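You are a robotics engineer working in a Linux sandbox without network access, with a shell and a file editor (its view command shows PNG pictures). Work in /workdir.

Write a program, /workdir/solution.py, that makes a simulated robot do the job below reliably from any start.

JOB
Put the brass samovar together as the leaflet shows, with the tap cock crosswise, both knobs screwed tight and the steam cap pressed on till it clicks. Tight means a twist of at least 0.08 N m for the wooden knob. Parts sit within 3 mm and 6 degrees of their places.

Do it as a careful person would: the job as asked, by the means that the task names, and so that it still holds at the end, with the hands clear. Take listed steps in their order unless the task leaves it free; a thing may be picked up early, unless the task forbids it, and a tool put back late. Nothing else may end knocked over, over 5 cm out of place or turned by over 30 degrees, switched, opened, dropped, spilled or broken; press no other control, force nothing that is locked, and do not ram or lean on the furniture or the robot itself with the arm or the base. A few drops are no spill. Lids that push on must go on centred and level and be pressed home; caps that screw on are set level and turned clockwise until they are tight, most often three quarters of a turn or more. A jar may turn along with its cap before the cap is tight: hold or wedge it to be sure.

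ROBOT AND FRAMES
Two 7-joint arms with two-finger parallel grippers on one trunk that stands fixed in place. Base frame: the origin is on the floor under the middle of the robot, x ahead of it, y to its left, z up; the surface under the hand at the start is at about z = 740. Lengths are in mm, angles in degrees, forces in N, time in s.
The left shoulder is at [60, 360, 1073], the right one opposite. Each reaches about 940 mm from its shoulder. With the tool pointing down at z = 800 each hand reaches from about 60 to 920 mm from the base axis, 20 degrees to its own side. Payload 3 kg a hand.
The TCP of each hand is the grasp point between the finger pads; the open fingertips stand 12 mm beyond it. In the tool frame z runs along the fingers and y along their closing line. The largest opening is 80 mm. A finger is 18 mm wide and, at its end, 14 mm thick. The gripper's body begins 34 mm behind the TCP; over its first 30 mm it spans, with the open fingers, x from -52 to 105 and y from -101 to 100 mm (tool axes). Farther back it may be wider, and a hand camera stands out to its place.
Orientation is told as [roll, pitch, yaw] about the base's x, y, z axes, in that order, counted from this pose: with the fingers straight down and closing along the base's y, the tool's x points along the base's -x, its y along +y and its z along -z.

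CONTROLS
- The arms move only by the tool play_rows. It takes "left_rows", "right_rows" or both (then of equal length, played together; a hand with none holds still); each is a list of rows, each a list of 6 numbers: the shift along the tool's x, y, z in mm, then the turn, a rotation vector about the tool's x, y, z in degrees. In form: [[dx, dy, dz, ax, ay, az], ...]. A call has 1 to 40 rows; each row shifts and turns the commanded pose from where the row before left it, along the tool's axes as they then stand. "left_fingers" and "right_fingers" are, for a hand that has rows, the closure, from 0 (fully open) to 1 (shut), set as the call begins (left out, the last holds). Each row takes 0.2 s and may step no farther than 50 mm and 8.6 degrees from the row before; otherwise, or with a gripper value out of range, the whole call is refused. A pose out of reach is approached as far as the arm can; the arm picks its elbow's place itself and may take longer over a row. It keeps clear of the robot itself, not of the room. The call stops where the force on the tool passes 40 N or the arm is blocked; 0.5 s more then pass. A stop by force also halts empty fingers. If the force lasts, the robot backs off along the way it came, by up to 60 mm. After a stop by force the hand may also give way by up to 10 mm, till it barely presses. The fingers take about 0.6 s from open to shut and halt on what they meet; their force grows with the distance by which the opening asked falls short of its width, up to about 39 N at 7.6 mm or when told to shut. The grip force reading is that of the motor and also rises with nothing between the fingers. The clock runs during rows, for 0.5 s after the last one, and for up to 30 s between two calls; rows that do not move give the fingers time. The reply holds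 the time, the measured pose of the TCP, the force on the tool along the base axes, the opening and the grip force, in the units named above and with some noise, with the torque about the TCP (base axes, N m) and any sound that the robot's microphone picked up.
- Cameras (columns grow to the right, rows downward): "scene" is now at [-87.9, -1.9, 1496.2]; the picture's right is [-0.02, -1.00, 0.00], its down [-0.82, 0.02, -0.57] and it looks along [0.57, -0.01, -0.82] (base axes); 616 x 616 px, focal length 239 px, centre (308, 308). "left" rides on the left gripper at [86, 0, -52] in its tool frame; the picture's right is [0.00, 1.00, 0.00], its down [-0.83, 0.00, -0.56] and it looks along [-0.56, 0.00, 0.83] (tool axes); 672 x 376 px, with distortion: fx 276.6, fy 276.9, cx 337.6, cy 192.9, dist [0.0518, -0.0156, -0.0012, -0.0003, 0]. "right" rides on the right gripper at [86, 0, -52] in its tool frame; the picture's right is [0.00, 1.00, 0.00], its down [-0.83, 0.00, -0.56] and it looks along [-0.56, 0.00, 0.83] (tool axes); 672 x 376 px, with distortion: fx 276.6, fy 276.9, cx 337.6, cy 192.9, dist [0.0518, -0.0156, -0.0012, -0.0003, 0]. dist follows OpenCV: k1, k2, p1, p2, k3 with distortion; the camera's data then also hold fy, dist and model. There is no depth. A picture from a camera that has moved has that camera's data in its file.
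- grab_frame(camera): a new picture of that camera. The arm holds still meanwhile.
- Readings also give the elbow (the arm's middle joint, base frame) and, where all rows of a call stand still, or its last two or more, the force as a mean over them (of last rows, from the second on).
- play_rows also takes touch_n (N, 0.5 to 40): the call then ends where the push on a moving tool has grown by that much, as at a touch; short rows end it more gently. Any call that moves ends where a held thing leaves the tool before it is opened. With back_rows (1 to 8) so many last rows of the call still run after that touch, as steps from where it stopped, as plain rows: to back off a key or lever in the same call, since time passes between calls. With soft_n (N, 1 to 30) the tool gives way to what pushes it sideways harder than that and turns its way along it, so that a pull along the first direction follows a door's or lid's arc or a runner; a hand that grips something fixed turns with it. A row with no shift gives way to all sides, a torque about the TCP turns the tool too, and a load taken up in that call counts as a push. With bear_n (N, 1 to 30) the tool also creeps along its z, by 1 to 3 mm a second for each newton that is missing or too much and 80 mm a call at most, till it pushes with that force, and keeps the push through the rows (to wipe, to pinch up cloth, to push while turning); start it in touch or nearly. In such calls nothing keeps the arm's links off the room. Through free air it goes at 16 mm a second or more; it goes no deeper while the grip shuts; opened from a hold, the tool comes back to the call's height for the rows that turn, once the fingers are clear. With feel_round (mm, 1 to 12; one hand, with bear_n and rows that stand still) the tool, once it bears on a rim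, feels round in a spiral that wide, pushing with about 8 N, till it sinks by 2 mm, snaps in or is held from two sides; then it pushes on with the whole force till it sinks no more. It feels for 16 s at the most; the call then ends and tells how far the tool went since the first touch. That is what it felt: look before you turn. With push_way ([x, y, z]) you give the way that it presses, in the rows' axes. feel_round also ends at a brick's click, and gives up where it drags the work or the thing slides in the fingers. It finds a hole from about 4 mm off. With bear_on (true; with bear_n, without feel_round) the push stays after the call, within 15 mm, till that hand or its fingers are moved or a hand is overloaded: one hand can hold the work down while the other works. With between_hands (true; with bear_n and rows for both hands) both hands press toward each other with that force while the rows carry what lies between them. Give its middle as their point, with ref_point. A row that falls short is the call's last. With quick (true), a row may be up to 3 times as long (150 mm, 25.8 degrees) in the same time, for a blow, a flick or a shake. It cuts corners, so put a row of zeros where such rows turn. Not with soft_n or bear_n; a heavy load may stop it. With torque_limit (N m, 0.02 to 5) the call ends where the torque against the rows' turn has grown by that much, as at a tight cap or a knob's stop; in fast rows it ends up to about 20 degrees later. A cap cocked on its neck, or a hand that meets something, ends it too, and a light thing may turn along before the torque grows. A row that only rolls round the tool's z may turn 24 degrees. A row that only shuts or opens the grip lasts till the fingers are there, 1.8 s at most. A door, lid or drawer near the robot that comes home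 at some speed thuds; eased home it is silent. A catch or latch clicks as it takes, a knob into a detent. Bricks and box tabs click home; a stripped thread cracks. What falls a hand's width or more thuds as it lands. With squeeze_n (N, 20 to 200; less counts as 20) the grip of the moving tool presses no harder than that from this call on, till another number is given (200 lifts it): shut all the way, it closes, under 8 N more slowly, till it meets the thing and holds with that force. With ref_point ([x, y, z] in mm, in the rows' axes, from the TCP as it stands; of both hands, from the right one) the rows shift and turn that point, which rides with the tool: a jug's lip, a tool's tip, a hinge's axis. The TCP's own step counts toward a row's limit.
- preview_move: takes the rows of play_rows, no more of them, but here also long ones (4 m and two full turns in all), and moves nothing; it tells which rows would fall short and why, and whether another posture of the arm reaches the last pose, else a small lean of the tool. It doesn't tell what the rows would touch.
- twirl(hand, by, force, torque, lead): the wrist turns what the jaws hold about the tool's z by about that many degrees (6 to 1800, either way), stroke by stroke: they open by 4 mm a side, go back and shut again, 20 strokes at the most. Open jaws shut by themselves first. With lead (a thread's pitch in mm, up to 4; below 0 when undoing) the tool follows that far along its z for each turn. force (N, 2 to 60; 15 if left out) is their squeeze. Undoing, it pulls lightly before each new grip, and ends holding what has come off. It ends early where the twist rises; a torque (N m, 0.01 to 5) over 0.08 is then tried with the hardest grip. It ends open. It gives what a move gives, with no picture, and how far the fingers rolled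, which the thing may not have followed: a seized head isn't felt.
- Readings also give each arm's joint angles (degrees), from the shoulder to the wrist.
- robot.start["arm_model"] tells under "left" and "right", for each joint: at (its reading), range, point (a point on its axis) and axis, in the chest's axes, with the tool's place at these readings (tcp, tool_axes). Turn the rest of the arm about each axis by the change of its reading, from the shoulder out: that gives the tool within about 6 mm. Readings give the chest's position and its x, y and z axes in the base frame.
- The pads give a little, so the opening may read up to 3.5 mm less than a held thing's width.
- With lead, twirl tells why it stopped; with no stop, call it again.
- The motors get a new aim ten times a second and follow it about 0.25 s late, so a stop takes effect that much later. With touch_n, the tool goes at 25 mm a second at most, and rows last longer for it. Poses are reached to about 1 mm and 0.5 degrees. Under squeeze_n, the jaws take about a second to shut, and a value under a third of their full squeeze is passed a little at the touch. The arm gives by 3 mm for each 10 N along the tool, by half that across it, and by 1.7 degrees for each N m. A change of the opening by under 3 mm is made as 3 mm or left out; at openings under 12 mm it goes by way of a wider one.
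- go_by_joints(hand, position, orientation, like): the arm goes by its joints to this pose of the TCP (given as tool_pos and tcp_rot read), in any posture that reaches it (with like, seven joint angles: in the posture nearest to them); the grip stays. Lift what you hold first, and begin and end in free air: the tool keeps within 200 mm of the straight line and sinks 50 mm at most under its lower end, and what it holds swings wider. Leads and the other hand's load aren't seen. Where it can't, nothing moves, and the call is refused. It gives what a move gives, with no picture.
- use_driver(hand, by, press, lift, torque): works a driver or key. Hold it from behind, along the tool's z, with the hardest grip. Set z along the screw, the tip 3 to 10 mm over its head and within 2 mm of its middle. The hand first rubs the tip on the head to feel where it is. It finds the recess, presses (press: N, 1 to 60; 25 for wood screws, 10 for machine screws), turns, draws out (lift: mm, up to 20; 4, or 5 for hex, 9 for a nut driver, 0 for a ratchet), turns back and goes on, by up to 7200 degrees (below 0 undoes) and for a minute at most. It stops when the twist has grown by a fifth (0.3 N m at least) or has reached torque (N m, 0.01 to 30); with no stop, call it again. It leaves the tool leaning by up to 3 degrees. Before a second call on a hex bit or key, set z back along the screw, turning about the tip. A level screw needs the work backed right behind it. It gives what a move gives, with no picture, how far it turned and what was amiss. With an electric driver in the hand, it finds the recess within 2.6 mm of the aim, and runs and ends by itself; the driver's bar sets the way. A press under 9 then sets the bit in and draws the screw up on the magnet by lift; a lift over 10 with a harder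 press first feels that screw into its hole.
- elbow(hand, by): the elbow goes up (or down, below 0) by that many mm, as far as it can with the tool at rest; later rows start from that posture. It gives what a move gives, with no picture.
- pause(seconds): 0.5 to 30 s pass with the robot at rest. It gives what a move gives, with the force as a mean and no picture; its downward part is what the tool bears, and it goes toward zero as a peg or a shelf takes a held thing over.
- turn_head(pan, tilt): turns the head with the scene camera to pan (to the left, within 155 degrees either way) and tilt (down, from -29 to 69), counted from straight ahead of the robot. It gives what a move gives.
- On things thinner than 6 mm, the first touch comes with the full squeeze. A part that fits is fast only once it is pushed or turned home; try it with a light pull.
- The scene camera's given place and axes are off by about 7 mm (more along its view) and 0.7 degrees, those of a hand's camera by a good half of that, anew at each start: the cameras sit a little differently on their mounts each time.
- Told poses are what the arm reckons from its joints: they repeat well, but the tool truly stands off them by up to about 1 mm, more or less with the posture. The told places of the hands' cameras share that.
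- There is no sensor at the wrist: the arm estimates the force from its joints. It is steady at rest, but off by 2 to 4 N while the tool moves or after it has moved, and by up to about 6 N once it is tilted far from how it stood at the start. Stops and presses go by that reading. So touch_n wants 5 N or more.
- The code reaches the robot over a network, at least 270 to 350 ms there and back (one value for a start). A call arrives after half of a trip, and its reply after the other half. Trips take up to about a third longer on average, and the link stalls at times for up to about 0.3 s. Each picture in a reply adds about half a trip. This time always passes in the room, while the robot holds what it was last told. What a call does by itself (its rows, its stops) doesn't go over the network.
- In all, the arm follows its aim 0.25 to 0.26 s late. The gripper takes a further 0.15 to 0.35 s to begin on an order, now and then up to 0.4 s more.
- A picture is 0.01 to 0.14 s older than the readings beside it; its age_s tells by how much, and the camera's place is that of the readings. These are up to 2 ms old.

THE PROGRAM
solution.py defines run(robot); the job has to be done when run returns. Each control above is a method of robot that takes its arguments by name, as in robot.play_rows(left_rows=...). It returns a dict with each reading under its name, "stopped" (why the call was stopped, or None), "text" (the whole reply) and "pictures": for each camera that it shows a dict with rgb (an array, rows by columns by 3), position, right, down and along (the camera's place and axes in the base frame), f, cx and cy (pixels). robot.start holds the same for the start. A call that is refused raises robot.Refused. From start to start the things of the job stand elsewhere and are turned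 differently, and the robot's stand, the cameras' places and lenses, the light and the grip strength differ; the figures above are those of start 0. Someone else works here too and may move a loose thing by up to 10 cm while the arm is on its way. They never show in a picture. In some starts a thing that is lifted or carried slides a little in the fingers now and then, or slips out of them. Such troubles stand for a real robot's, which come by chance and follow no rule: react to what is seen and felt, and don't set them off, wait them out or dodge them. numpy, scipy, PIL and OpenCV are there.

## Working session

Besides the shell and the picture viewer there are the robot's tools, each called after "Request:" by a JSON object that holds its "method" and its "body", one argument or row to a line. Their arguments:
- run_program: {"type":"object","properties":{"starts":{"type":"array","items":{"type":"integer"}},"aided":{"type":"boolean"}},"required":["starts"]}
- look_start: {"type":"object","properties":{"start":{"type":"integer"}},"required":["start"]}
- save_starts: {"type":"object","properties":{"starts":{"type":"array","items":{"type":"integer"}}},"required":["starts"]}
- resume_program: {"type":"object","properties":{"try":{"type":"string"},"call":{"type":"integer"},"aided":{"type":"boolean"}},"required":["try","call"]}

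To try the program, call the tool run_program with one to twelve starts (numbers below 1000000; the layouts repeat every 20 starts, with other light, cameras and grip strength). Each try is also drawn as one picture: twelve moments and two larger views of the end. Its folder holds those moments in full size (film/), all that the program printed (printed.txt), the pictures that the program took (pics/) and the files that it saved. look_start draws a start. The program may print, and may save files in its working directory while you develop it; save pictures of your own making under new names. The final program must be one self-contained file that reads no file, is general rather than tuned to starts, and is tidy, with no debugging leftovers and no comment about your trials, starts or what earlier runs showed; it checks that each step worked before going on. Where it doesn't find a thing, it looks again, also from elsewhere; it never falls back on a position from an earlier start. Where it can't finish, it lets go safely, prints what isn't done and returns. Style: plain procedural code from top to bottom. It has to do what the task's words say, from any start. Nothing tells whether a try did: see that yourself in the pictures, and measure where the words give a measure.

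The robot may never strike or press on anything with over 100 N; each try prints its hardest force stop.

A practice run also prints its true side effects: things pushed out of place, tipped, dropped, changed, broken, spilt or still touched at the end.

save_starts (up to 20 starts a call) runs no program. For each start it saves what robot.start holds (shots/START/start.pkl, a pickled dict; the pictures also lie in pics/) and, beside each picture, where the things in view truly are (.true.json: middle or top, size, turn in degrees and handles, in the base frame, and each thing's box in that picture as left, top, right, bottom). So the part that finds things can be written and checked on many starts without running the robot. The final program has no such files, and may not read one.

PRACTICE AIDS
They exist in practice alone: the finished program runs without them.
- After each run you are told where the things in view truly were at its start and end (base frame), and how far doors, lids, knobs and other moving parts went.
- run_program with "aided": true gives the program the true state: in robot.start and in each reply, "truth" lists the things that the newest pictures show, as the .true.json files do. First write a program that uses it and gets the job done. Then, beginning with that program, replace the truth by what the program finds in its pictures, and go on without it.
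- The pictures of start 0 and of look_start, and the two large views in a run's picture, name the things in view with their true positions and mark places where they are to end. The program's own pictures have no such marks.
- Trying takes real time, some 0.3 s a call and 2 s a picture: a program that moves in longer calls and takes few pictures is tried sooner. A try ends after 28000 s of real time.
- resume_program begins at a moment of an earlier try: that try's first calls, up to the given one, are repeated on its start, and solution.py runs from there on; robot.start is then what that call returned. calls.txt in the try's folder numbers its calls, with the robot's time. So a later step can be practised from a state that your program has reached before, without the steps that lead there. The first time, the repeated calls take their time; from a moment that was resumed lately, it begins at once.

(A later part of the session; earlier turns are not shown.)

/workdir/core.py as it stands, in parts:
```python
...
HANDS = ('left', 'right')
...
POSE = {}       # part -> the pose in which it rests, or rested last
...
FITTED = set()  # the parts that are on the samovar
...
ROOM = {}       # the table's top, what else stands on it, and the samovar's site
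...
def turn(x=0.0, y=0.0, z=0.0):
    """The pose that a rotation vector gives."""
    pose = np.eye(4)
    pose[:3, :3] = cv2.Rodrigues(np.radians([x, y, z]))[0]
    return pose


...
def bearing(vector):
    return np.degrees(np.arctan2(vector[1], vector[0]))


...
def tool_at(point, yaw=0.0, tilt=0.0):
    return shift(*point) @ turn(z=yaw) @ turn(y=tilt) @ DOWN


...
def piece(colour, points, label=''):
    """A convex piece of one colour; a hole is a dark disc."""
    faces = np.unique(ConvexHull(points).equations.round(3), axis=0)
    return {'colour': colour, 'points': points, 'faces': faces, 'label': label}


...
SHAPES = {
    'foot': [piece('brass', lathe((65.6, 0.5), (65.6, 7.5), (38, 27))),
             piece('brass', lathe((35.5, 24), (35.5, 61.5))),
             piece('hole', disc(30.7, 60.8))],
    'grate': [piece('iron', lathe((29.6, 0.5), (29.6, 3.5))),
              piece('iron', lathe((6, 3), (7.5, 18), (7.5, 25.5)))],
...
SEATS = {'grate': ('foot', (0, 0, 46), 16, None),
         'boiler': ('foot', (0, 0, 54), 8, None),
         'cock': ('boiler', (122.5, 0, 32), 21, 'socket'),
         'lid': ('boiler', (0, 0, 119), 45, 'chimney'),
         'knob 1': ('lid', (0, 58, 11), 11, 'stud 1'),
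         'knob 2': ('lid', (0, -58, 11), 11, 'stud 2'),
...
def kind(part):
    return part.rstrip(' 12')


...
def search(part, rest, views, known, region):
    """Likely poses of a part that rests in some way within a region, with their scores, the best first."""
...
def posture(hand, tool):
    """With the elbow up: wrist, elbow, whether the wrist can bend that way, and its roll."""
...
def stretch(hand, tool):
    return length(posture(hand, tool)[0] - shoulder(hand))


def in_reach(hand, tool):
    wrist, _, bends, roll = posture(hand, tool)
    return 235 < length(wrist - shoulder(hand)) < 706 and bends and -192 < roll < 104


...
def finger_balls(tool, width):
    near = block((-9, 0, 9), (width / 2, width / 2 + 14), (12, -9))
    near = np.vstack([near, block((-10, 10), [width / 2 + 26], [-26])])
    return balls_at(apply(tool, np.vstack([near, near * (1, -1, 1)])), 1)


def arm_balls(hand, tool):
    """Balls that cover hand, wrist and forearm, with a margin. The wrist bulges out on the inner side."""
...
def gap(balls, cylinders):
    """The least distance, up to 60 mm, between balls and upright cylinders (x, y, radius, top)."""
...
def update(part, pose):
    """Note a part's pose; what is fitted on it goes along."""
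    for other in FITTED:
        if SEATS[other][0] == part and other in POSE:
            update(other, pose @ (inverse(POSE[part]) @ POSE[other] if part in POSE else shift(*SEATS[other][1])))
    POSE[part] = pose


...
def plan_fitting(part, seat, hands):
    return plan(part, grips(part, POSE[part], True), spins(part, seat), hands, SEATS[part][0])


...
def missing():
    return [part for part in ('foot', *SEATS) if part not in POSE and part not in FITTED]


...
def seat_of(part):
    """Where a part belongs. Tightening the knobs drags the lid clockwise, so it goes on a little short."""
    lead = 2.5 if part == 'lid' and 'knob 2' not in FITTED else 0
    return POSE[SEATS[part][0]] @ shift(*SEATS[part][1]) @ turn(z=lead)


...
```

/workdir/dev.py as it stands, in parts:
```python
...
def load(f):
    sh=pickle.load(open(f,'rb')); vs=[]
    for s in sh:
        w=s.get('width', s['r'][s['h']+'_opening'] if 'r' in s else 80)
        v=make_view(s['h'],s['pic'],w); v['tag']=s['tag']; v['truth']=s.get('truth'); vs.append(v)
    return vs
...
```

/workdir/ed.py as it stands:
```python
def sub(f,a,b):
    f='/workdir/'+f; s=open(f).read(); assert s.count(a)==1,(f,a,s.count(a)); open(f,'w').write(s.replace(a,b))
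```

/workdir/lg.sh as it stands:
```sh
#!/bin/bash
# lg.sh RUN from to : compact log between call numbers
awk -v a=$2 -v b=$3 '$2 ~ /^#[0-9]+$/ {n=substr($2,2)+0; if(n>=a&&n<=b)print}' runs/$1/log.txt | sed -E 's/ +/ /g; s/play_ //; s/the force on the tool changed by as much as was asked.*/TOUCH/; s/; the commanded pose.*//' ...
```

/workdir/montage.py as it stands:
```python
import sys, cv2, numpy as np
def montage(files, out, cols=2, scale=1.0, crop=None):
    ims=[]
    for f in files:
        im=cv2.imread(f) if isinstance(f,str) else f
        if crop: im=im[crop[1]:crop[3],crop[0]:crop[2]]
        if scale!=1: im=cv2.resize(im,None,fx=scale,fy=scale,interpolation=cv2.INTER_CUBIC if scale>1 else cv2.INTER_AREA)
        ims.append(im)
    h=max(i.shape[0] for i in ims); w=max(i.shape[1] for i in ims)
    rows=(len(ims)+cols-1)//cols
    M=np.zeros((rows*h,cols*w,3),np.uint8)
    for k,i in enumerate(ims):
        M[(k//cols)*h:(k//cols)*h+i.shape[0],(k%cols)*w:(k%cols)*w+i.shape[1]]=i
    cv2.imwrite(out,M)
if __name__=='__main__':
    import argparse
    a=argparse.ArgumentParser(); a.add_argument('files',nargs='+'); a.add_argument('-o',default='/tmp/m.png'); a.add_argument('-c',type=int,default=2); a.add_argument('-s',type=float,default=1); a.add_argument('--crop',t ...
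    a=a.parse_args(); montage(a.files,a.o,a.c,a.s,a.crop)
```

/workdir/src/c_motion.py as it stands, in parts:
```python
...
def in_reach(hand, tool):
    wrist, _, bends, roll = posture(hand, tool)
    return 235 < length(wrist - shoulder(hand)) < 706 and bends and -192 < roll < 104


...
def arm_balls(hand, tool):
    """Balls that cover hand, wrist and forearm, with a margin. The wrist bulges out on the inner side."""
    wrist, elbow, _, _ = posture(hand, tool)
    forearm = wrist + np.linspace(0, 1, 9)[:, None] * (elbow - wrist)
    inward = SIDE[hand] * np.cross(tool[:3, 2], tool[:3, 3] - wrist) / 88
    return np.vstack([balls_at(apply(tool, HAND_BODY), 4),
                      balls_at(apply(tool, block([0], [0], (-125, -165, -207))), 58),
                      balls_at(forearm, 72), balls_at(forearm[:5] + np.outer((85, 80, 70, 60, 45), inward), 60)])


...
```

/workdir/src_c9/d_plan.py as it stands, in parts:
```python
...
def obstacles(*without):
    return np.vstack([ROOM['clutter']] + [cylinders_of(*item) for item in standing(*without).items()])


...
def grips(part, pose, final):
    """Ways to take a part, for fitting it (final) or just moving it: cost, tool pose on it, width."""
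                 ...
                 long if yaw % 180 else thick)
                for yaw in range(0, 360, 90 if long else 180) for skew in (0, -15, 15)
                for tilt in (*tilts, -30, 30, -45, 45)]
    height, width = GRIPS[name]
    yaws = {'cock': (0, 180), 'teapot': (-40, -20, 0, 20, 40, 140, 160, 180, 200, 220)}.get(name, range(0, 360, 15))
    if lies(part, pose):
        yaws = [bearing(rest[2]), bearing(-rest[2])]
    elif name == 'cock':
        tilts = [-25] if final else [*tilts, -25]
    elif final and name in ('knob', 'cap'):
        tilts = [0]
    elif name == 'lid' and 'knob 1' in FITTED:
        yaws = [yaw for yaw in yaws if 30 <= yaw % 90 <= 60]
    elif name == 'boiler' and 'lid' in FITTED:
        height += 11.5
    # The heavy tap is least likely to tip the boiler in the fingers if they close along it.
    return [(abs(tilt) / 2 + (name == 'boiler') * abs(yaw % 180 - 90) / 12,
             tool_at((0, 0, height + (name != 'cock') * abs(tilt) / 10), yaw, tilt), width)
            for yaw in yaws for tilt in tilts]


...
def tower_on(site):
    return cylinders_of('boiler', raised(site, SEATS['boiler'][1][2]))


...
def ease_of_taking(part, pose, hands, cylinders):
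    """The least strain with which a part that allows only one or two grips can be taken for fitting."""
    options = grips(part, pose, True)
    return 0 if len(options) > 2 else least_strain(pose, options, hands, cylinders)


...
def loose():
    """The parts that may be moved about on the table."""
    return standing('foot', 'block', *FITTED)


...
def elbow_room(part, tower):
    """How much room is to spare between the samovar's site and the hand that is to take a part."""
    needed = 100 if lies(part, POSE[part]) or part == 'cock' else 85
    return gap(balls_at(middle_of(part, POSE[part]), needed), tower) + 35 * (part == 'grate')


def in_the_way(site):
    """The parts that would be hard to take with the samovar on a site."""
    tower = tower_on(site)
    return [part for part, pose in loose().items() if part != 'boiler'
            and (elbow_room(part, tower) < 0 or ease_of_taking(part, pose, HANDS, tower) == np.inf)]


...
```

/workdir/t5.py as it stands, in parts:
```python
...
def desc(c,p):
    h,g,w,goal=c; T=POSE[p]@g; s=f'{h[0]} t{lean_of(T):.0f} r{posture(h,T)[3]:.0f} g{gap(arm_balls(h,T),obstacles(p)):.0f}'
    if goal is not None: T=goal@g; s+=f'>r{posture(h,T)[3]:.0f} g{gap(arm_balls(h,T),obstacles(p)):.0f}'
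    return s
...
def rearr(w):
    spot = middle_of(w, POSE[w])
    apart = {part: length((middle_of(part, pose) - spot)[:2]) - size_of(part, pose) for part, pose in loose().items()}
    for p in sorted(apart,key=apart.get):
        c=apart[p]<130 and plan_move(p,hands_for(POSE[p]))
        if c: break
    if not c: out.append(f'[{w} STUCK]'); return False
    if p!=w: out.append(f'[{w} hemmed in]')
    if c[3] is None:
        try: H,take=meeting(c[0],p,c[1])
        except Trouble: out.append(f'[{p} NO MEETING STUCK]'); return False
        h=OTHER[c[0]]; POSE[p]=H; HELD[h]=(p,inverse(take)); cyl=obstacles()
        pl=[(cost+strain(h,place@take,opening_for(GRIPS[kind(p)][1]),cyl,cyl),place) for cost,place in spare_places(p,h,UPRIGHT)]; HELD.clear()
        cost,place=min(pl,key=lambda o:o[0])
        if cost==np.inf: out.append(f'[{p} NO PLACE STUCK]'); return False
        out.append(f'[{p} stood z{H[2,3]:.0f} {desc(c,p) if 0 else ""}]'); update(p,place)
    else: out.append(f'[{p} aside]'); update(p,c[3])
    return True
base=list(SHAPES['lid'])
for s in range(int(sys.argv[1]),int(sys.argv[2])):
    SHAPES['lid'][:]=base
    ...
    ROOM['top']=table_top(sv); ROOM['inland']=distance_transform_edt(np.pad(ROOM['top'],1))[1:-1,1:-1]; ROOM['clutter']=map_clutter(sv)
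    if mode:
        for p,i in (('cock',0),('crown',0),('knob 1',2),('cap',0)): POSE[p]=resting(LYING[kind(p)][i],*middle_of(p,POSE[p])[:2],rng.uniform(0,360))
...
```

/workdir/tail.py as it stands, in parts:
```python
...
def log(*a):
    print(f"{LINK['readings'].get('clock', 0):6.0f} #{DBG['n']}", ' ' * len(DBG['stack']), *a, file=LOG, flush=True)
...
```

```bash
cd /workdir && python3 - <<'E'
from ed import sub
sub('src/c_motion.py','np.outer((85, 80, 70, 60, 45), inward)','np.outer((100, 95, 85, 70, 45), inward)')
s=open('t5.py').read()
a=s.index("for s in range(int(sys.argv[1])"); b=s.index("    if mode:")
new='''import glob
runs={}
for r in sorted(glob.glob('runs/02[78]_start*')+glob.glob('runs/030_start*')): runs[int(r.split('start')[1])%20]=r
if os.environ.get('NOB'):
    _ab=core.arm_balls
    core.arm_balls=lambda h,t:_ab(h,t)[:-5]
for s in range(int(sys.argv[1]),int(sys.argv[2])):
    SHAPES['lid'][:]=base
    M=pickle.load(open(runs[s]+'/meta.pkl','rb')); R,_=pickle.load(open(runs[s]+'/room.pkl','rb')); ROOM.clear(); ROOM.update(R)
    m=[m for m in M if 'take_stock' not in m['tag']][0]; POSE.clear(); POSE.update(m['POSE']); FITTED.clear()
    if missing(): print(s,'missing',missing()); continue
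'''
open('t38.py','w').write(s[:a]+new+s[b:])
E
python3 build.py; (python3 t38.py 0 20 > /tmp/b1.txt 2>&1 &  NOB=1 python3 t38.py 0 20 > /tmp/b0.txt 2>&1; wait); cat /tmp/b0.txt; echo; cat /tmp/b1.txt
```

```text
0 8s site [580.   0.] tap 180|[crown aside]|[knob 1 stood z817 ]|[cap aside]|[knob 2 stood z907 ]|[cap stood z908 ] tight ['cock l t25 r-141 g1>r102 g12']
1 7s site [640.   0.] tap 180|[lid aside]|[knob 2 stood z817 ]|[knob 1 stood z817 ]|[cap stood z878 ] tight []
2 5s site [580.   0.] tap 180|[teapot lid aside]|[knob 1 stood z817 ]|[cap stood z818 ]|[knob 2 stood z907 ] tight []
3 9s site [620.  40.] tap 180|[cock aside]|[knob 2 aside]|[knob 1 stood z877 ]|[knob 2 stood z877 ]|[cap stood z878 ] tight []
4 7s site [640.   0.] tap 180|[crown aside]|[knob 2 stood z817 ]|[knob 1 stood z817 ]|[cap stood z818 ] tight []
5 8s site [590. -18.] tap 180|[knob 1 aside]|[knob 1 stood z843 ]|[knob 2 stood z847 ]|[cap stood z848 ] tight []
6 8s site [640.   0.] tap 180|[lid aside]|[teapot lid aside]|[cock aside]|[knob 2 stood z817 ]|[knob 1 stood z817 ]|[cap stood z848 ] tight []
7 7s site [640.   0.] tap 180|[knob 2 stood z817 ]|[knob 1 stood z817 ]|[cap stood z818 ] tight []
8 7s site [580.   0.] tap 180|[lid aside]|[crown aside]|[knob 2 stood z817 ]|[knob 1 aside]|[knob 1 stood z907 ]|[cap stood z908 ] tight []
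9 6s site [620. -20.] tap 180|[crown aside]|[knob 2 stood z817 ]|[cap stood z818 ]|[knob 1 stood z937 ] tight []
10 8s site [620.  20.] tap 180|[lid aside]|[cock aside]|[knob 2 aside]|[knob 1 aside]|[knob 1 stood z847 ]|[knob 2 stood z847 ]|[cap stood z848 ] tight []
11 9s site [600.  20.] tap 180|[grate aside]|[cock aside]|[knob 1 aside]|[knob 1 stood z937 ]|[knob 2 aside]|[knob 2 stood z937 ]|[cap stood z938 ] tight []
12 7s site [600. -20.] tap 180|[knob 1 aside]|[knob 1 stood z873 ]|[knob 2 aside]|[knob 2 stood z877 ]|[cap stood z908 ] tight []
13 8s site [620.  20.] tap 180|[lid aside]|[knob 2 stood z817 ]|[cap stood z818 ]|[knob 1 stood z847 ] tight []
14 7s site [620. -40.] tap 180|[lid aside]|[knob 2 stood z817 ]|[knob 1 stood z877 ]|[cap stood z878 ] tight []
15 7s site [620. -20.] tap 180|[teapot lid aside]|[cock aside]|[knob 1 stood z817 ]|[knob 2 stood z877 ]|[cap stood z818 ] tight []
16 7s site [600.  20.] tap 180|[grate aside]|[cock aside]|[knob 1 stood z817 ]|[cap stood z818 ]|[knob 2 stood z877 ] tight []
17 6s site [640.   0.] tap 180|[cock aside]|[knob 2 stood z817 ]|[knob 1 stood z873 ]|[cap stood z878 ] tight []
18 7s site [580.   0.] tap 180|[crown aside]|[knob 2 stood z817 ]|[knob 1 stood z817 ]|[cap aside]|[cap stood z908 ] tight []
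19 7s site [580.   0.] tap 180|[lid aside]|[crown aside]|[cock aside]|[knob 2 stood z817 ]|[knob 1 stood z817 ]|[cap stood z818 ] tight []

0 8s site [580.   0.] tap 180|[crown aside]|[knob 1 stood z817 ]|[cap aside]|[knob 2 stood z907 ]|[cap stood z908 ] tight ['cock l t25 r-141 g1>r102 g12']
1 7s site [640.   0.] tap 180|[lid aside]|[knob 2 stood z817 ]|[knob 1 stood z817 ]|[cap stood z878 ] tight []
2 5s site [580.   0.] tap 180|[teapot lid aside]|[knob 1 stood z817 ]|[cap stood z818 ]|[knob 2 stood z907 ] tight []
3 9s site [620.  40.] tap 180|[cock aside]|[knob 2 aside]|[knob 1 stood z877 ]|[knob 2 stood z877 ]|[cap stood z878 ] tight []
4 7s site [640.   0.] tap 180|[crown aside]|[knob 2 stood z817 ]|[knob 1 stood z817 ]|[cap stood z818 ] tight []
5 8s site [590. -18.] tap 180|[knob 1 aside]|[knob 1 stood z843 ]|[knob 2 stood z847 ]|[cap stood z848 ] tight []
6 8s site [640.   0.] tap 180|[lid aside]|[teapot lid aside]|[cock aside]|[knob 2 stood z817 ]|[knob 1 stood z817 ]|[cap stood z848 ] tight []
7 7s site [640.   0.] tap 180|[knob 2 stood z817 ]|[knob 1 stood z817 ]|[cap stood z818 ] tight []
8 7s site [580.   0.] tap 180|[lid aside]|[crown aside]|[knob 2 stood z817 ]|[knob 1 aside]|[knob 1 stood z907 ]|[cap stood z908 ] tight []
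9 6s site [620. -20.] tap 180|[crown aside]|[knob 2 stood z817 ]|[cap stood z818 ]|[knob 1 stood z937 ] tight []
10 8s site [620.  20.] tap 180|[lid aside]|[cock aside]|[knob 2 aside]|[knob 1 aside]|[knob 1 stood z847 ]|[knob 2 stood z847 ]|[cap stood z848 ] tight []
11 9s site [600.  20.] tap 180|[grate aside]|[cock aside]|[knob 1 aside]|[knob 1 stood z937 ]|[knob 2 aside]|[knob 2 stood z937 ]|[cap stood z938 ] tight []
12 7s site [600. -20.] tap 180|[knob 1 aside]|[knob 1 stood z873 ]|[knob 2 aside]|[knob 2 stood z877 ]|[cap stood z908 ] tight []
13 8s site [620.  20.] tap 180|[lid aside]|[knob 2 stood z817 ]|[cap stood z818 ]|[knob 1 stood z847 ] tight []
14 7s site [620. -40.] tap 180|[lid aside]|[knob 2 stood z817 ]|[knob 1 stood z877 ]|[cap stood z878 ] tight []
15 7s site [620. -20.] tap 180|[teapot lid aside]|[cock aside]|[knob 1 stood z817 ]|[knob 2 stood z877 ]|[cap stood z818 ] tight []
16 7s site [600.  20.] tap 180|[grate aside]|[cock aside]|[knob 1 stood z817 ]|[cap stood z818 ]|[knob 2 stood z877 ] tight []
17 6s site [640.   0.] tap 180|[cock aside]|[knob 2 stood z817 ]|[knob 1 stood z873 ]|[cap stood z878 ] tight []
18 7s site [580.   0.] tap 180|[crown aside]|[knob 2 stood z817 ]|[knob 1 stood z817 ]|[cap aside]|[cap stood z908 ] tight []
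19 7s site [580.   0.] tap 180|[lid aside]|[crown aside]|[cock aside]|[knob 2 stood z817 ]|[knob 1 stood z817 ]|[cap stood z818 ] tight []
```

```bash
cd /workdir && python3 - <<'E'
s=open('t38.py').read()
s=s.replace("    else: out.append(f'[{p} aside]'); update(p,c[3])","    else: T=POSE[p]@c[1]; out.append(f'[{p} aside {desc(c,p)} {T[:3,3].round()} y{bearing(-T[:3,0]):.0f} ax{T[:3,2].round(2)}]'); update(p,c[3])")
s=s.replace("out.append(f'[{p} stood z{H[2,3]:.0f} {desc(c,p) if 0 else \"\"}]')","out.append(f'[{p} stood z{H[2,3]:.0f} {d0}]')").replace("    if c[3] is None:","    d0=desc(c,p)\n    if c[3] is None:")
open('t38.py','w').write(s)
E
python3 t38.py 12 13; NOB=1 python3 t38.py 12 13;  ./lg.sh 030_start192 218 226 | grep -v -E "refine|identify"
```

```text
12 7s site [600. -20.] tap 180|[knob 1 aside r t10 r-29 g2>r41 g28 [ 529. -354.  754.] y46 ax[-0.12 -0.13 -0.98]]|[knob 1 stood z873 r t11 r-78 g24]|[knob 2 aside r t20 r-49 g2>r-128 g18 [ 824. -171.  755.] y44 ax[ 0.24  0.24 -0.94]]|[knob 2 stood z877 r t2 r4 g19]|[cap stood z908 l t0 r-145 g48] tight ['[knob 1 aside r t10 r-29 g2>r41 g28 [ 529. -354.  754.] y46 ax[-0.12 -0.13 -0.98]]', '[knob 2 aside r t20 r-49 g2>r-128 g18 [ 824. -171.  755.] y44 ax[ 0.24  0.24 -0.94]]']
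12 7s site [600. -20.] tap 180|[knob 1 aside r t10 r-29 g2>r41 g28 [ 529. -354.  754.] y46 ax[-0.12 -0.13 -0.98]]|[knob 1 stood z873 r t11 r-78 g24]|[knob 2 aside r t20 r-100 g-53>r-59 g24 [ 824. -168.  755.] y134 ax[ 0.24 -0.24 -0.94]]|[knob 2 stood z877 r t2 r65 g24]|[cap stood z908 l t0 r-145 g48] tight ['[knob 1 aside r t10 r-29 g2>r41 g28 [ 529. -354.  754.] y46 ax[-0.12 -0.13 -0.98]]']
 588 #218 snap 71 right
 588 #218 <inspect (True True)
 588 #218 >fit knob 1
 588 #218 >under_boiler knob 1
 588 #218 <under_boiler False
 588 #218 >rearrange knob 1
 588 #218 >locate right knob 1
 593 #219 . r 12 {'right_fingers': 0.0} <824.5 -170.1 845.1 y104.2 l0.4> F [-1.5 0.6 0.9] o 80.1 j [26, -25, 82] 90 
 593 #220 snap 72 right
 599 #221 . r 24 {'right_fingers': 0.0} <824.7 -170.4 845.6 y-76.1 l0.2> F [-0.8 -2. 0.8] o 80.1 j [15, -2, -90] -90 
 599 #222 snap 73 right
 599 #222 >pick right knob 1 <-3.9 -0.2 16.5 y-51.0 l78.3> 20
 599 #222 >grasp right knob 1 <-3.9 -0.2 16.5 y-51.0 l78.3> 20
 606 #223 . r 19 {'right_fingers': 0.5875} <824.4 -169.4 809.2 y148.6 l9.9> F [ 0.4 -0.7 1.7] o 32.8 j [32, -26, 39] 53 
 606 #224 snap 74 right
 609 #225 . r 12 {'touch_n': 8} <825.7 -169.5 767.8 y148.7 l9.9> F [-0.8 -1.9 0.5] o 32.8 j [30, -25, 40] 53 {'stopped': 'stopped in row 11 (right hand): the arm was blocked
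 609 #225 !TROUBLE the right hand was stopped (stopped in row 11 (right hand): the arm was blocked
 609 #225 !TROUBLE the right hand was stopped (stopped in row 11 (right hand): the arm was blocked
 609 #225 !TROUBLE the right hand was stopped (stopped in row 11 (right hand): the arm was blocked
 609 #225 !TROUBLE the right hand was stopped (stopped in row 11 (right hand): the arm was blocked
 609 #225 !TROUBLE the right hand was stopped (stopped in row 11 (right hand): the arm was blocked
 609 #225 >let_go
 611 #226 . pause r 0 {'seconds': 1.5} <826.0 -169.9 768.3 y148.6 l9.9> F [-0.7 -2. 0.4] o 32.8 j [30, -25, 40] 53 {'stops so far': 1} 
```

```bash
cd /workdir && python3 - <<'E'
from ed import sub
sub('src/d_plan.py','''    tower = tower_on(site)
    return [part for part, pose in loose().items() if part != 'boiler'
            and (elbow_room(part, tower) < 0 or ease_of_taking(part, pose, HANDS, tower) == np.inf)]''',
'''    tower = tower_on(site)
    around = np.vstack([obstacles(*SEATS, 'foot'), tower])
    return [part for part, pose in loose().items() if part != 'boiler'
            and (elbow_room(part, tower) < 0 or ease_of_taking(part, pose, HANDS, around) == np.inf)]''')
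E
python3 build.py; (python3 t38.py 0 10 > /tmp/b1.txt 2>&1 &  python3 t38.py 10 20 > /tmp/b0.txt 2>&1; wait); cat /tmp/b1.txt /tmp/b0.txt | sed -E 's/ \[ *[0-9-]+\. +[0-9-]+\. +[0-9-]+\.\] y[-0-9]+ ax\[[^]]*\]//g; s/ tight.*//'; ./lg.sh 030_start188 410 420 | grep -v -E "refine|identify"; python3 t12.py cock,boiler,lid 030_start188
```

```text
0 9s site [580.   0.] tap 180|[crown aside l t0 r-32 g29>r-28 g20]|[knob 1 stood z817 l t2 r72 g16]|[cap aside l t0 r-49 g13>r101 g8]|[knob 2 stood z907 l t2 r42 g3]|[cap stood z908 l t0 r-80 g16]
1 7s site [640.   0.] tap 180|[lid aside r t0 r25 g60>r0 g24]|[knob 2 stood z817 r t2 r-82 g5]|[knob 1 stood z817 r t2 r-111 g2]|[cap stood z878 l t0 r-34 g13]
2 5s site [580.   0.] tap 180|[teapot lid aside r t0 r36 g53>r-4 g23]|[knob 1 stood z817 r t2 r-78 g10]|[cap stood z818 r t0 r-58 g14]|[knob 2 stood z907 l t2 r54 g19]
3 9s site [620.  40.] tap 180|[cock aside r t0 r40 g32>r-59 g52]|[knob 2 aside l t10 r-169 g7>r-71 g41]|[knob 1 stood z877 r t2 r-24 g33]|[knob 2 stood z877 l t2 r-9 g55]|[cap stood z878 l t0 r-79 g33]
4 7s site [640.   0.] tap 180|[crown aside r t0 r19 g48>r11 g31]|[knob 2 stood z817 l t2 r-126 g26]|[knob 1 stood z817 r t2 r25 g32]|[cap stood z818 r t0 r-129 g21]
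5 9s site [590. -18.] tap 180|[knob 1 aside r t10 r-160 g18>r-28 g31]|[knob 1 stood z843 r t11 r-64 g34]|[knob 2 stood z847 r t2 r36 g28]|[cap stood z848 r t0 r-74 g27]
6 8s site [640.   0.] tap 180|[lid aside l t0 r-24 g55>r-7 g31]|[teapot lid aside r t0 r6 g60>r24 g22]|[cock aside l t0 r-33 g46>r-63 g44]|[knob 2 stood z817 r t2 r-10 g32]|[knob 1 stood z817 l t2 r1 g60]|[cap stood z848 l t0 r-22 g25]
7 7s site [640.   0.] tap 180|[knob 2 stood z817 r t2 r-71 g4]|[knob 1 stood z817 r t2 r-11 g46]|[cap stood z818 r t0 r-132 g15]
8 8s site [580.   0.] tap 180|[lid aside r t0 r21 g54>r-8 g28]|[crown aside l t0 r-15 g32>r-22 g22]|[knob 2 stood z817 l t2 r-85 g45]|[knob 1 aside r t20 r-94 g20>r-38 g17]|[knob 1 stood z907 r t2 r74 g20]|[cap stood z908 l t0 r4 g13]
9 6s site [620. -20.] tap 180|[crown aside r t0 r62 g60>r62 g60]|[knob 2 stood z817 l t2 r-111 g23]|[cap stood z818 r t0 r25 g60]|[knob 1 stood z937 l t2 r43 g5]
10 8s site [620.  20.] tap 180|[lid aside r t0 r30 g53>r-10 g41]|[cock aside l t0 r6 g60>r-75 g60]|[knob 2 aside l t0 r-115 g7>r66 g17]|[knob 1 aside r t10 r-24 g17>r-9 g41]|[knob 1 stood z847 r t2 r81 g32]|[knob 2 stood z847 l t2 r67 g28]|[cap stood z848 l t0 r-23 g25]
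11 10s site [600.  20.] tap 180|[grate aside r t0 r-5 g29>r-35 g26]|[cock aside l t0 r23 g36>r-71 g60]|[knob 1 aside r t0 r-55 g24>r-155 g60]|[knob 1 stood z937 r t2 r25 g23]|[knob 2 aside r t0 r98 g16>r4 g20]|[knob 2 stood z937 r t2 r95 g38]|[cap stood z938 r t0 r-138 g27]
12 8s site [600. -20.] tap 180|[knob 2 aside r t10 r52 g12>r-14 g18]|[knob 1 aside r t10 r-29 g2>r65 g25]|[knob 1 stood z873 r t11 r-46 g17]|[knob 2 stood z877 r t2 r2 g26]|[cap stood z908 l t0 r-145 g48]
13 8s site [620.  20.] tap 180|[lid aside r t0 r34 g60>r-3 g50]|[knob 2 stood z817 l t2 r-55 g55]|[cap stood z818 l t0 r68 g11]|[knob 1 stood z847 r t2 r-46 g5]
14 7s site [620. -40.] tap 180|[lid aside r t0 r24 g60>r-7 g40]|[knob 2 stood z817 r t2 r-48 g37]|[knob 1 stood z877 l t2 r56 g34]|[cap stood z878 l t0 r-163 g32]
15 7s site [620. -20.] tap 180|[teapot lid aside r t0 r24 g23>r-40 g35]|[cock aside l t0 r-36 g46>r-6 g33]|[knob 1 stood z817 l t2 r-58 g17]|[knob 2 stood z877 l t2 r-107 g3]|[cap stood z818 r t0 r-84 g23]
16 8s site [600.  20.] tap 180|[grate aside l t0 r36 g32>r-11 g32]|[cock aside l t0 r-59 g50>r-74 g57]|[knob 1 stood z817 l t2 r-27 g60]|[cap stood z818 r t0 r-35 g4]|[knob 2 stood z877 l t2 r-95 g20]
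17 6s site [640.   0.] tap 180|[cock aside l t0 r101 g44>r-70 g53]|[knob 2 stood z817 l t2 r-67 g39]|[knob 1 stood z873 l t11 r-93 g27]|[cap stood z878 l t0 r-190 g20]
18 7s site [580.   0.] tap 180|[crown aside r t0 r25 g44>r-10 g30]|[knob 2 stood z817 r t2 r-148 g16]|[knob 1 stood z817 r t2 r-27 g60]|[cap aside l t10 r-191 g20>r-49 g36]|[cap stood z908 r t0 r-5 g32]
19 8s site [580.   0.] tap 180|[lid aside r t0 r19 g58>r-38 g33]|[crown aside r t0 r0 g45>r-51 g38]|[cock aside l t0 r-49 g46>r-71 g41]|[knob 2 stood z817 r t2 r-129 g2]|[knob 1 stood z817 l t2 r-77 g56]|[cap stood z818 l t0 r37 g58]
 1387 #410 snap 93 left
 1393 #411 . l 24 {'left_fingers': 0.0} <581.7 -0.7 1028.8 y-124.6 l0.2> F [-1.3 0.2 0.9] o 80.0 j [30, 6, 91] 90 
 1393 #412 snap 94 left
 1393 #412 <inspect (True True)
 1393 #412 >fit cock
 1393 #412 >put_right right cock
 1393 #412 >inspect right cock
 1399 #413 . l 19 {'left_fingers': 0.0} <429.4 519.5 1079.8 y180.0 l0.1> F [-2.7 -0.1 0.2] o 80.0 j [0, -22, -14] -23 
 1404 #414 . r 21 {'right_fingers': 0.0} <457.6 -2.5 969.0 y-48.1 l0.1> F [ 1.4 -3.5 0.1] o 79.8 j [19, 23, -88] -90 
 1404 #415 snap 95 right
 1411 #416 . r 24 {'right_fingers': 0.0} <458.1 -3.0 969.4 y131.9 l0.2> F [ 2. -4.5 0.5] o 79.8 j [27, 15, 92] 90 
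 1411 #417 snap 96 right
 1411 #417 <inspect (True False)
 1411 #417 >fit crown
 1411 #417 >find_seat left crown
 1417 #418 . r 19 {'right_fingers': 0.0} <429.0 -519.8 1080.1 y179.7 l0.0> F [ 1.2 -3.1 -1.1] o 79.8 j [2, -23, -13] -23 
 1422 #419 . l 19 {'left_fingers': 0.0} <582.1 0.2 1032.4 y55.4 l0.2> F [-0.9 -0.8 0.6] o 80.0 j [36, -2, -91] -90 
 1422 #420 snap 97 left
== 030_start188
17 #51 _site:/rearrange:crown/locate:left,crown | lid 658 -440 754 -180 0
41 #164 ut_right:left,boiler/inspect:left,boiler | boiler 541 0 878 -90 0
48 #185 t:cock/insert_cock:right/spout_end:right | cock 459 -1 882 -88 0
49 #187 t:cock/insert_cock:right/spout_end:right | cock 459 -1 871 -88 0
50 #189 t:cock/insert_cock:right/spout_end:right | cock 459 -1 864 -88 0
51 #194 /put_right:right,cock/inspect:right,cock | cock 459 -1 855 -87 0
58 #220 id/put_right:right,lid/inspect:right,lid | lid 581 0 927 -88 0
70 #291 ut_right:left,knob 1/inspect:left,knob 1 | boiler 542 -2 878 -87 0 ; cock 460 -7 855 -79 0
77 #332 _right:right,knob 2/inspect:right,knob 2 | cock 459 -4 855 -80 0 ; lid 581 0 927 -93 0
93 #411 :lid/put_right:left,lid/inspect:left,lid | boiler 542 -1 878 -89 0 ; cock 459 -2 855 -79 0 ; lid 581 0 927 -87 0
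```

```bash
cd /workdir && cat > t39.py <<'E'
from dev import *
import core
run=sys.argv[1]; i=int(sys.argv[2])
M=pickle.load(open(f'runs/{run}/meta.pkl','rb')); R,P=pickle.load(open(f'runs/{run}/room.pkl','rb')); ROOM.update(R)
m=M[i]; POSE.update(m['POSE']); FITTED.update(m['FITTED'])
for p in ('knob 1','knob 2','cap'):
    if p in FITTED and p not in POSE: SHAPES['lid'] += [piece(shape['colour'], shape['points'] + SEATS[p][1]) for shape in SHAPES[kind(p)]]
seat=seat_of('cock')
print({k:v[:3,3].round() for k,v in POSE.items()},bearing(seat[:3,0]),bearing(POSE['cock'][:3,0]))
for dy in (0,10,-10):
  POSE['cock']=seat@turn(z=dy)
  cyl,bes=obstacles('cock'),obstacles('cock','boiler')
  print('dy',dy,'plan',plan_fitting('cock',seat,HANDS) is not None)
  for hand in HANDS:
    for tilt in (-15,-20,-25,-30,-35,-40):
      for yaw in (0,180):
        T=POSE['cock']@tool_at((0,0,46),yaw,tilt)
        if T[0,2]<0: continue
        print('  ',hand,tilt,yaw,in_reach(hand,T),round(posture(hand,T)[3]),round(stretch(hand,T)),'arm',round(gap(arm_balls(hand,T),cyl),1),'fing',round(gap(finger_balls(T,50),bes),1))
E
python3 t39.py 030_start188 96
```

```text
{'boiler': array([582.,  -1., 794.]), 'lid': array([581.,  -0., 913.]), 'foot': array([581.,  -0., 740.]), 'teapot': array([ 574., -333.,  740.]), 'block': array([528., 449., 740.]), 'crown': array([640., 280., 740.]), 'grate': array([581.,  -0., 786.]), 'teapot lid': array([ 743., -356.,  740.]), 'cock': array([458.,  -3., 826.])} -178.92382610999945 3.311165918279598
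dy 0 plan True
   left -15 180 True 71 421 arm 0.6 fing 38.6
   left -20 180 True 85 416 arm 6.3 fing 37.9
   left -25 180 True 101 412 arm 11.8 fing 37.2
   left -30 180 False 115 411 arm 17.4 fing 36.6
   left -35 180 False 126 411 arm 22.9 fing 36.2
   left -40 180 False 133 413 arm 28.4 fing 35.9
   right -15 180 True 68 415 arm 0.6 fing 38.6
   right -20 180 True 84 409 arm 6.3 fing 37.9
   right -25 180 True 102 405 arm 11.8 fing 37.2
   right -30 180 False 117 404 arm 17.4 fing 36.6
   right -35 180 False 127 406 arm 22.9 fing 36.2
   right -40 180 False 135 408 arm 28.4 fing 35.9
dy 10 plan False
   left -15 180 True 81 428 arm -0.4 fing 34.3
   left -20 180 True 93 425 arm 5.0 fing 33.5
   left -25 180 False 105 423 arm 10.5 fing 32.8
   left -30 180 False 115 422 arm 15.9 fing 32.3
   left -35 180 False 124 422 arm 21.4 fing 31.8
   left -40 180 False 131 423 arm 26.8 fing 31.5
   right -15 180 True 56 409 arm -0.4 fing 34.3
   right -20 180 True 77 400 arm 5.0 fing 33.5
   right -25 180 False 105 392 arm 10.5 fing 32.8
   right -30 180 False 126 392 arm 15.9 fing 32.3
   right -35 180 False -225 398 arm 21.4 fing 31.8
   right -40 180 False -219 405 arm 26.8 fing 31.5
dy -10 plan True
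   left -15 180 True 59 414 arm -0.4 fing 34.0
   left -20 180 True 78 406 arm 5.0 fing 33.3
   left -25 180 True 102 400 arm 10.5 fing 32.6
   left -30 180 False 121 399 arm 15.9 fing 32.0
   left -35 180 False 132 403 arm 21.4 fing 31.6
   left -40 180 False -222 409 arm 26.8 fing 31.2
   right -15 180 True 79 422 arm -0.4 fing 34.0
   right -20 180 True 92 419 arm 5.0 fing 33.3
   right -25 180 False 104 416 arm 10.5 fing 32.6
   right -30 180 False 116 416 arm 15.9 fing 32.0
   right -35 180 False 125 416 arm 21.4 fing 31.6
   right -40 180 False 132 416 arm 26.8 fing 31.2
```

```bash
cd /workdir && python3 - <<'E'
import re,glob,numpy as np
rows=[]
for run in sorted(glob.glob('runs/02[78]_start*')+glob.glob('runs/030_start*')):
    for l in open(run+'/log.txt'):
        m=re.search(r'\. (\w+) ([lr]) .*?<(\S+) (\S+) (\S+) y(\S+) l(\S+)>.* j \[(.*?), (.*?), (.*?)\] (-?\d+)',l)
        if m and int(m.group(11))>=95: rows.append((int(m.group(11)),int(m.group(10)),round(float(m.group(7))),int(m.group(9)),m.group(2),run[-3:]))
from collections import Counter
c=Counter((r[4],r[5],r[2]) for r in rows)
for k in c:
    rr=[r for r in rows if (r[4],r[5],r[2])==k]
    print(k,len(rr),'model',max(r[0] for r in rr),'j7',min(r[1] for r in rr),max(r[1] for r in rr),'j3',rr[0][3])
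E
```

```text
('l', '160', 0) 13 model 102 j7 79 93 j3 -23
('r', '160', 25) 4 model 101 j7 87 90 j3 -19
('l', '160', 25) 6 model 102 j7 98 102 j3 34
('l', '162', 0) 6 model 95 j7 89 90 j3 -18
('l', '162', 25) 4 model 101 j7 99 103 j3 43
('r', '163', 25) 4 model 101 j7 77 79 j3 -28
('r', '164', 25) 4 model 95 j7 78 78 j3 -19
('l', '166', 0) 4 model 95 j7 91 91 j3 -12
('r', '168', 25) 8 model 103 j7 83 93 j3 -32
('r', '169', 25) 3 model 98 j7 73 73 j3 -34
('r', '171', 25) 2 model 97 j7 81 81 j3 -27
('r', '171', 0) 5 model 98 j7 73 78 j3 -29
('r', '171', 2) 1 model 95 j7 76 76 j3 -24
('l', '165', 0) 6 model 96 j7 88 89 j3 -24
('r', '165', 25) 10 model 104 j7 85 90 j3 -14
('l', '165', 25) 6 model 101 j7 94 99 j3 1
('r', '170', 25) 3 model 98 j7 106 106 j3 44
('r', '172', 25) 4 model 101 j7 76 77 j3 -39
('l', '172', 0) 5 model 103 j7 94 97 j3 -10
('l', '172', 25) 6 model 99 j7 95 99 j3 11
('l', '176', 25) 4 model 100 j7 89 91 j3 -3
('l', '177', 0) 5 model 99 j7 72 78 j3 -41
('l', '178', 25) 4 model 101 j7 96 100 j3 26
('l', '183', 25) 3 model 101 j7 89 92 j3 0
('r', '183', 2) 5 model 97 j7 69 72 j3 -34
('r', '183', 25) 2 model 95 j7 100 100 j3 28
('l', '180', 0) 4 model 95 j7 86 88 j3 -26
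('l', '180', 25) 11 model 103 j7 89 107 j3 -11
('r', '180', 0) 9 model 135 j7 118 119 j3 -51
('l', '182', 0) 5 model 95 j7 84 85 j3 -33
('l', '182', 25) 11 model 102 j7 96 107 j3 29
('r', '184', 25) 3 model 95 j7 78 78 j3 -20
('l', '185', 0) 7 model 96 j7 91 92 j3 -15
('r', '185', 25) 4 model 102 j7 89 92 j3 -6
('l', '186', 0) 5 model 95 j7 91 92 j3 -11
('r', '188', 25) 4 model 101 j7 73 73 j3 -46
('r', '189', 25) 3 model 97 j7 81 82 j3 -20
('r', '189', 0) 16 model 115 j7 107 107 j3 -24
('r', '191', 25) 2 model 96 j7 59 59 j3 -45
('r', '191', 0) 5 model 98 j7 84 86 j3 -17
('r', '191', 2) 5 model 95 j7 82 84 j3 -14
('r', '192', 25) 4 model 101 j7 82 85 j3 -25
```

```bash
cd /workdir && python3 - <<'E'
from ed import sub
sub('src/c_motion.py','-192 < roll < 104','-192 < roll < 108')
sub('src/d_plan.py',"tilts = [-25] if final else [*tilts, -25]","tilts = (-25, -21) if final else (*tilts, -25)")
sub('src/d_plan.py',"return [(abs(tilt) / 2 + (name == 'boiler')","return [(abs(tilt - tilts[0]) / 2 + (name == 'boiler')")
sub('src/d_plan.py','''allows only one or two grips can be taken for fitting."""
    options = grips(part, pose, True)
    return 0 if len(options) > 2''','''allows only a few grips can be taken for fitting."""
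    options = grips(part, pose, True)
    return 0 if len(options) > 4''')
E
python3 build.py; python3 t39.py 030_start188 96 | grep plan; grep -E "TROUBLE|ERROR|>rearrange|>fit|>insert|<inspect|lift_boiler" runs/030_start186/log.txt | cut -c1-150 | uniq -f2 | head -40;  grep -E "TROUBLE|ERROR|>rearrange|>fit|>insert|<inspect|lift_boiler" runs/030_start180/log.txt | cut -c1-190 | uniq -f2 | head -50
```

```text
dy 0 plan True
dy 10 plan True
dy -10 plan True
    94 #34    >rearrange lid
   146 #50    >rearrange teapot lid
   192 #67    >rearrange cock
   235 #82    >rearrange knob 2
   354 #127   >fit grate
   386 #141    >insert left grate <640.6 0.5 786.0 y-0.0 l0.0>
   402 #147   >fit boiler
   436 #161    >insert left boiler <640.7 0.5 794.0 y180.0 l0.0>
   458 #170     <inspect (True True)
   458 #170   >fit cock
   490 #184    >insert_cock left <518.8 0.5 826.0 y-179.5 l0.0>
   520 #199     <inspect (True True)
   520 #199   >fit lid
   554 #213    >insert left lid <641.0 1.3 913.0 y-177.1 l0.0>
   583 #222     <inspect (True True)
   583 #222   >fit knob 1
   583 #222    >rearrange knob 1
   702 #267    >insert left knob 1 <645.1 -56.6 924.0 y-146.7 l0.0>
   916 #292     <inspect (True True)
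   916 #292   >fit knob 2
   953 #307    >insert left knob 2 <635.0 59.1 924.0 y-130.0 l0.0>
  1176 #331     <inspect (True True)
  1176 #331   >fit cap
  1176 #331    >rearrange cap
  1302 #376    >insert left cap <696.6 3.9 924.0 y-115.0 l0.0>
  1340 #391     <inspect (True True)
  1340 #391   >fit lid
  1350 #395     <inspect (True False)
  1380 #408     <inspect (True True)
  1380 #408   >fit cock
  1400 #418      !TROUBLE the cock is not on the boiler
  1400 #418     !TROUBLE the cock is not on the boiler
  1400 #418    !TROUBLE the cock is not on the boiler
  1400 #418   !TROUBLE the cock is not on the boiler
  1452 #439   >fit cock
  1452 #439    >lift_boiler_off cock
  1488 #448     >rearrange cock
  1527 #463    !TROUBLE the cock was out of reach under the boiler
  1527 #463   !TROUBLE the cock was out of reach under the boiler
  1565 #484   >fit boiler
    97 #34    >rearrange crown
   150 #50    >rearrange knob 1
   200 #71       !TROUBLE the right hand did not get the knob 1
   200 #71      !TROUBLE the right hand did not get the knob 1
   200 #71     !TROUBLE the right hand did not get the knob 1
   200 #71    !TROUBLE the right hand did not get the knob 1
   200 #71   !TROUBLE the right hand did not get the knob 1
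   258 #98    >rearrange cap
   355 #126   >fit grate
   389 #140    >insert left grate <581.3 -0.1 786.0 y-30.0 l0.0>
   406 #147   >fit boiler
   442 #161    >insert left boiler <581.5 -0.5 794.0 y180.0 l0.0>
   465 #170     <inspect (True True)
   465 #170   >fit cock
   488 #179      !TROUBLE the left hand was stopped on its way (stopped in row 7 (left hand): the force on the tool passed its limit at 40 N (the readings are from after the stop); the comma
   488 #179     !TROUBLE the left hand was stopped on its way (stopped in row 7 (left hand): the force on the tool passed its limit at 40 N (the readings are from after the stop); the comman
   488 #179    !TROUBLE the left hand was stopped on its way (stopped in row 7 (left hand): the force on the tool passed its limit at 40 N (the readings are from after the stop); the command
   488 #179   !TROUBLE the left hand was stopped on its way (stopped in row 7 (left hand): the force on the tool passed its limit at 40 N (the readings are from after the stop); the commande
   528 #200   >fit cock
   582 #214    >insert_cock left <459.6 0.3 826.0 y179.2 l0.0>
   610 #228     <inspect (True True)
   610 #228   >fit lid
   651 #243    >insert right lid <582.6 -3.8 913.0 y-178.6 l0.0>
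   680 #253     <inspect (True True)
   680 #253   >fit knob 1
   680 #253    >rearrange knob 1
   802 #297    >insert right knob 1 <582.9 -61.6 924.0 y-105.1 l0.0>
  1024 #324     <inspect (True True)
  1024 #324   >fit knob 2
  1024 #324    >rearrange knob 2
  1153 #371    >insert right knob 2 <582.4 54.3 924.0 y179.8 l0.0>
  1405 #416     <inspect (True True)
  1405 #416   >fit cap
  1405 #416    >rearrange cap
  1438 #429      !TROUBLE the left hand was stopped (stopped in row 4 (left hand): the held thing left the tool; the commanded pose is now the measured one)
  1438 #429     !TROUBLE the left hand was stopped (stopped in row 4 (left hand): the held thing left the tool; the commanded pose is now the measured one)
  1438 #429    !TROUBLE the left hand was stopped (stopped in row 4 (left hand): the held thing left the tool; the commanded pose is now the measured one)
  1438 #429   !TROUBLE the left hand was stopped (stopped in row 4 (left hand): the held thing left the tool; the commanded pose is now the measured one)
  1478 #451   >fit cap
  1478 #451    >rearrange cap
  1607 #495    >insert right cap <639.4 -3.3 924.0 y-179.0 l0.0>
  1645 #511     <inspect (True True)
  1645 #511   >fit lid
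  1655 #515     <inspect (True True)
  1655 #515   >fit cock
  1665 #519     <inspect (True True)
  1665 #519   >fit crown
  1708 #534    >insert left crown <581.8 -2.0 942.0 y152.0 l0.0>
  1737 #545     <inspect (True True)
  1737 #545   >fit teapot
```

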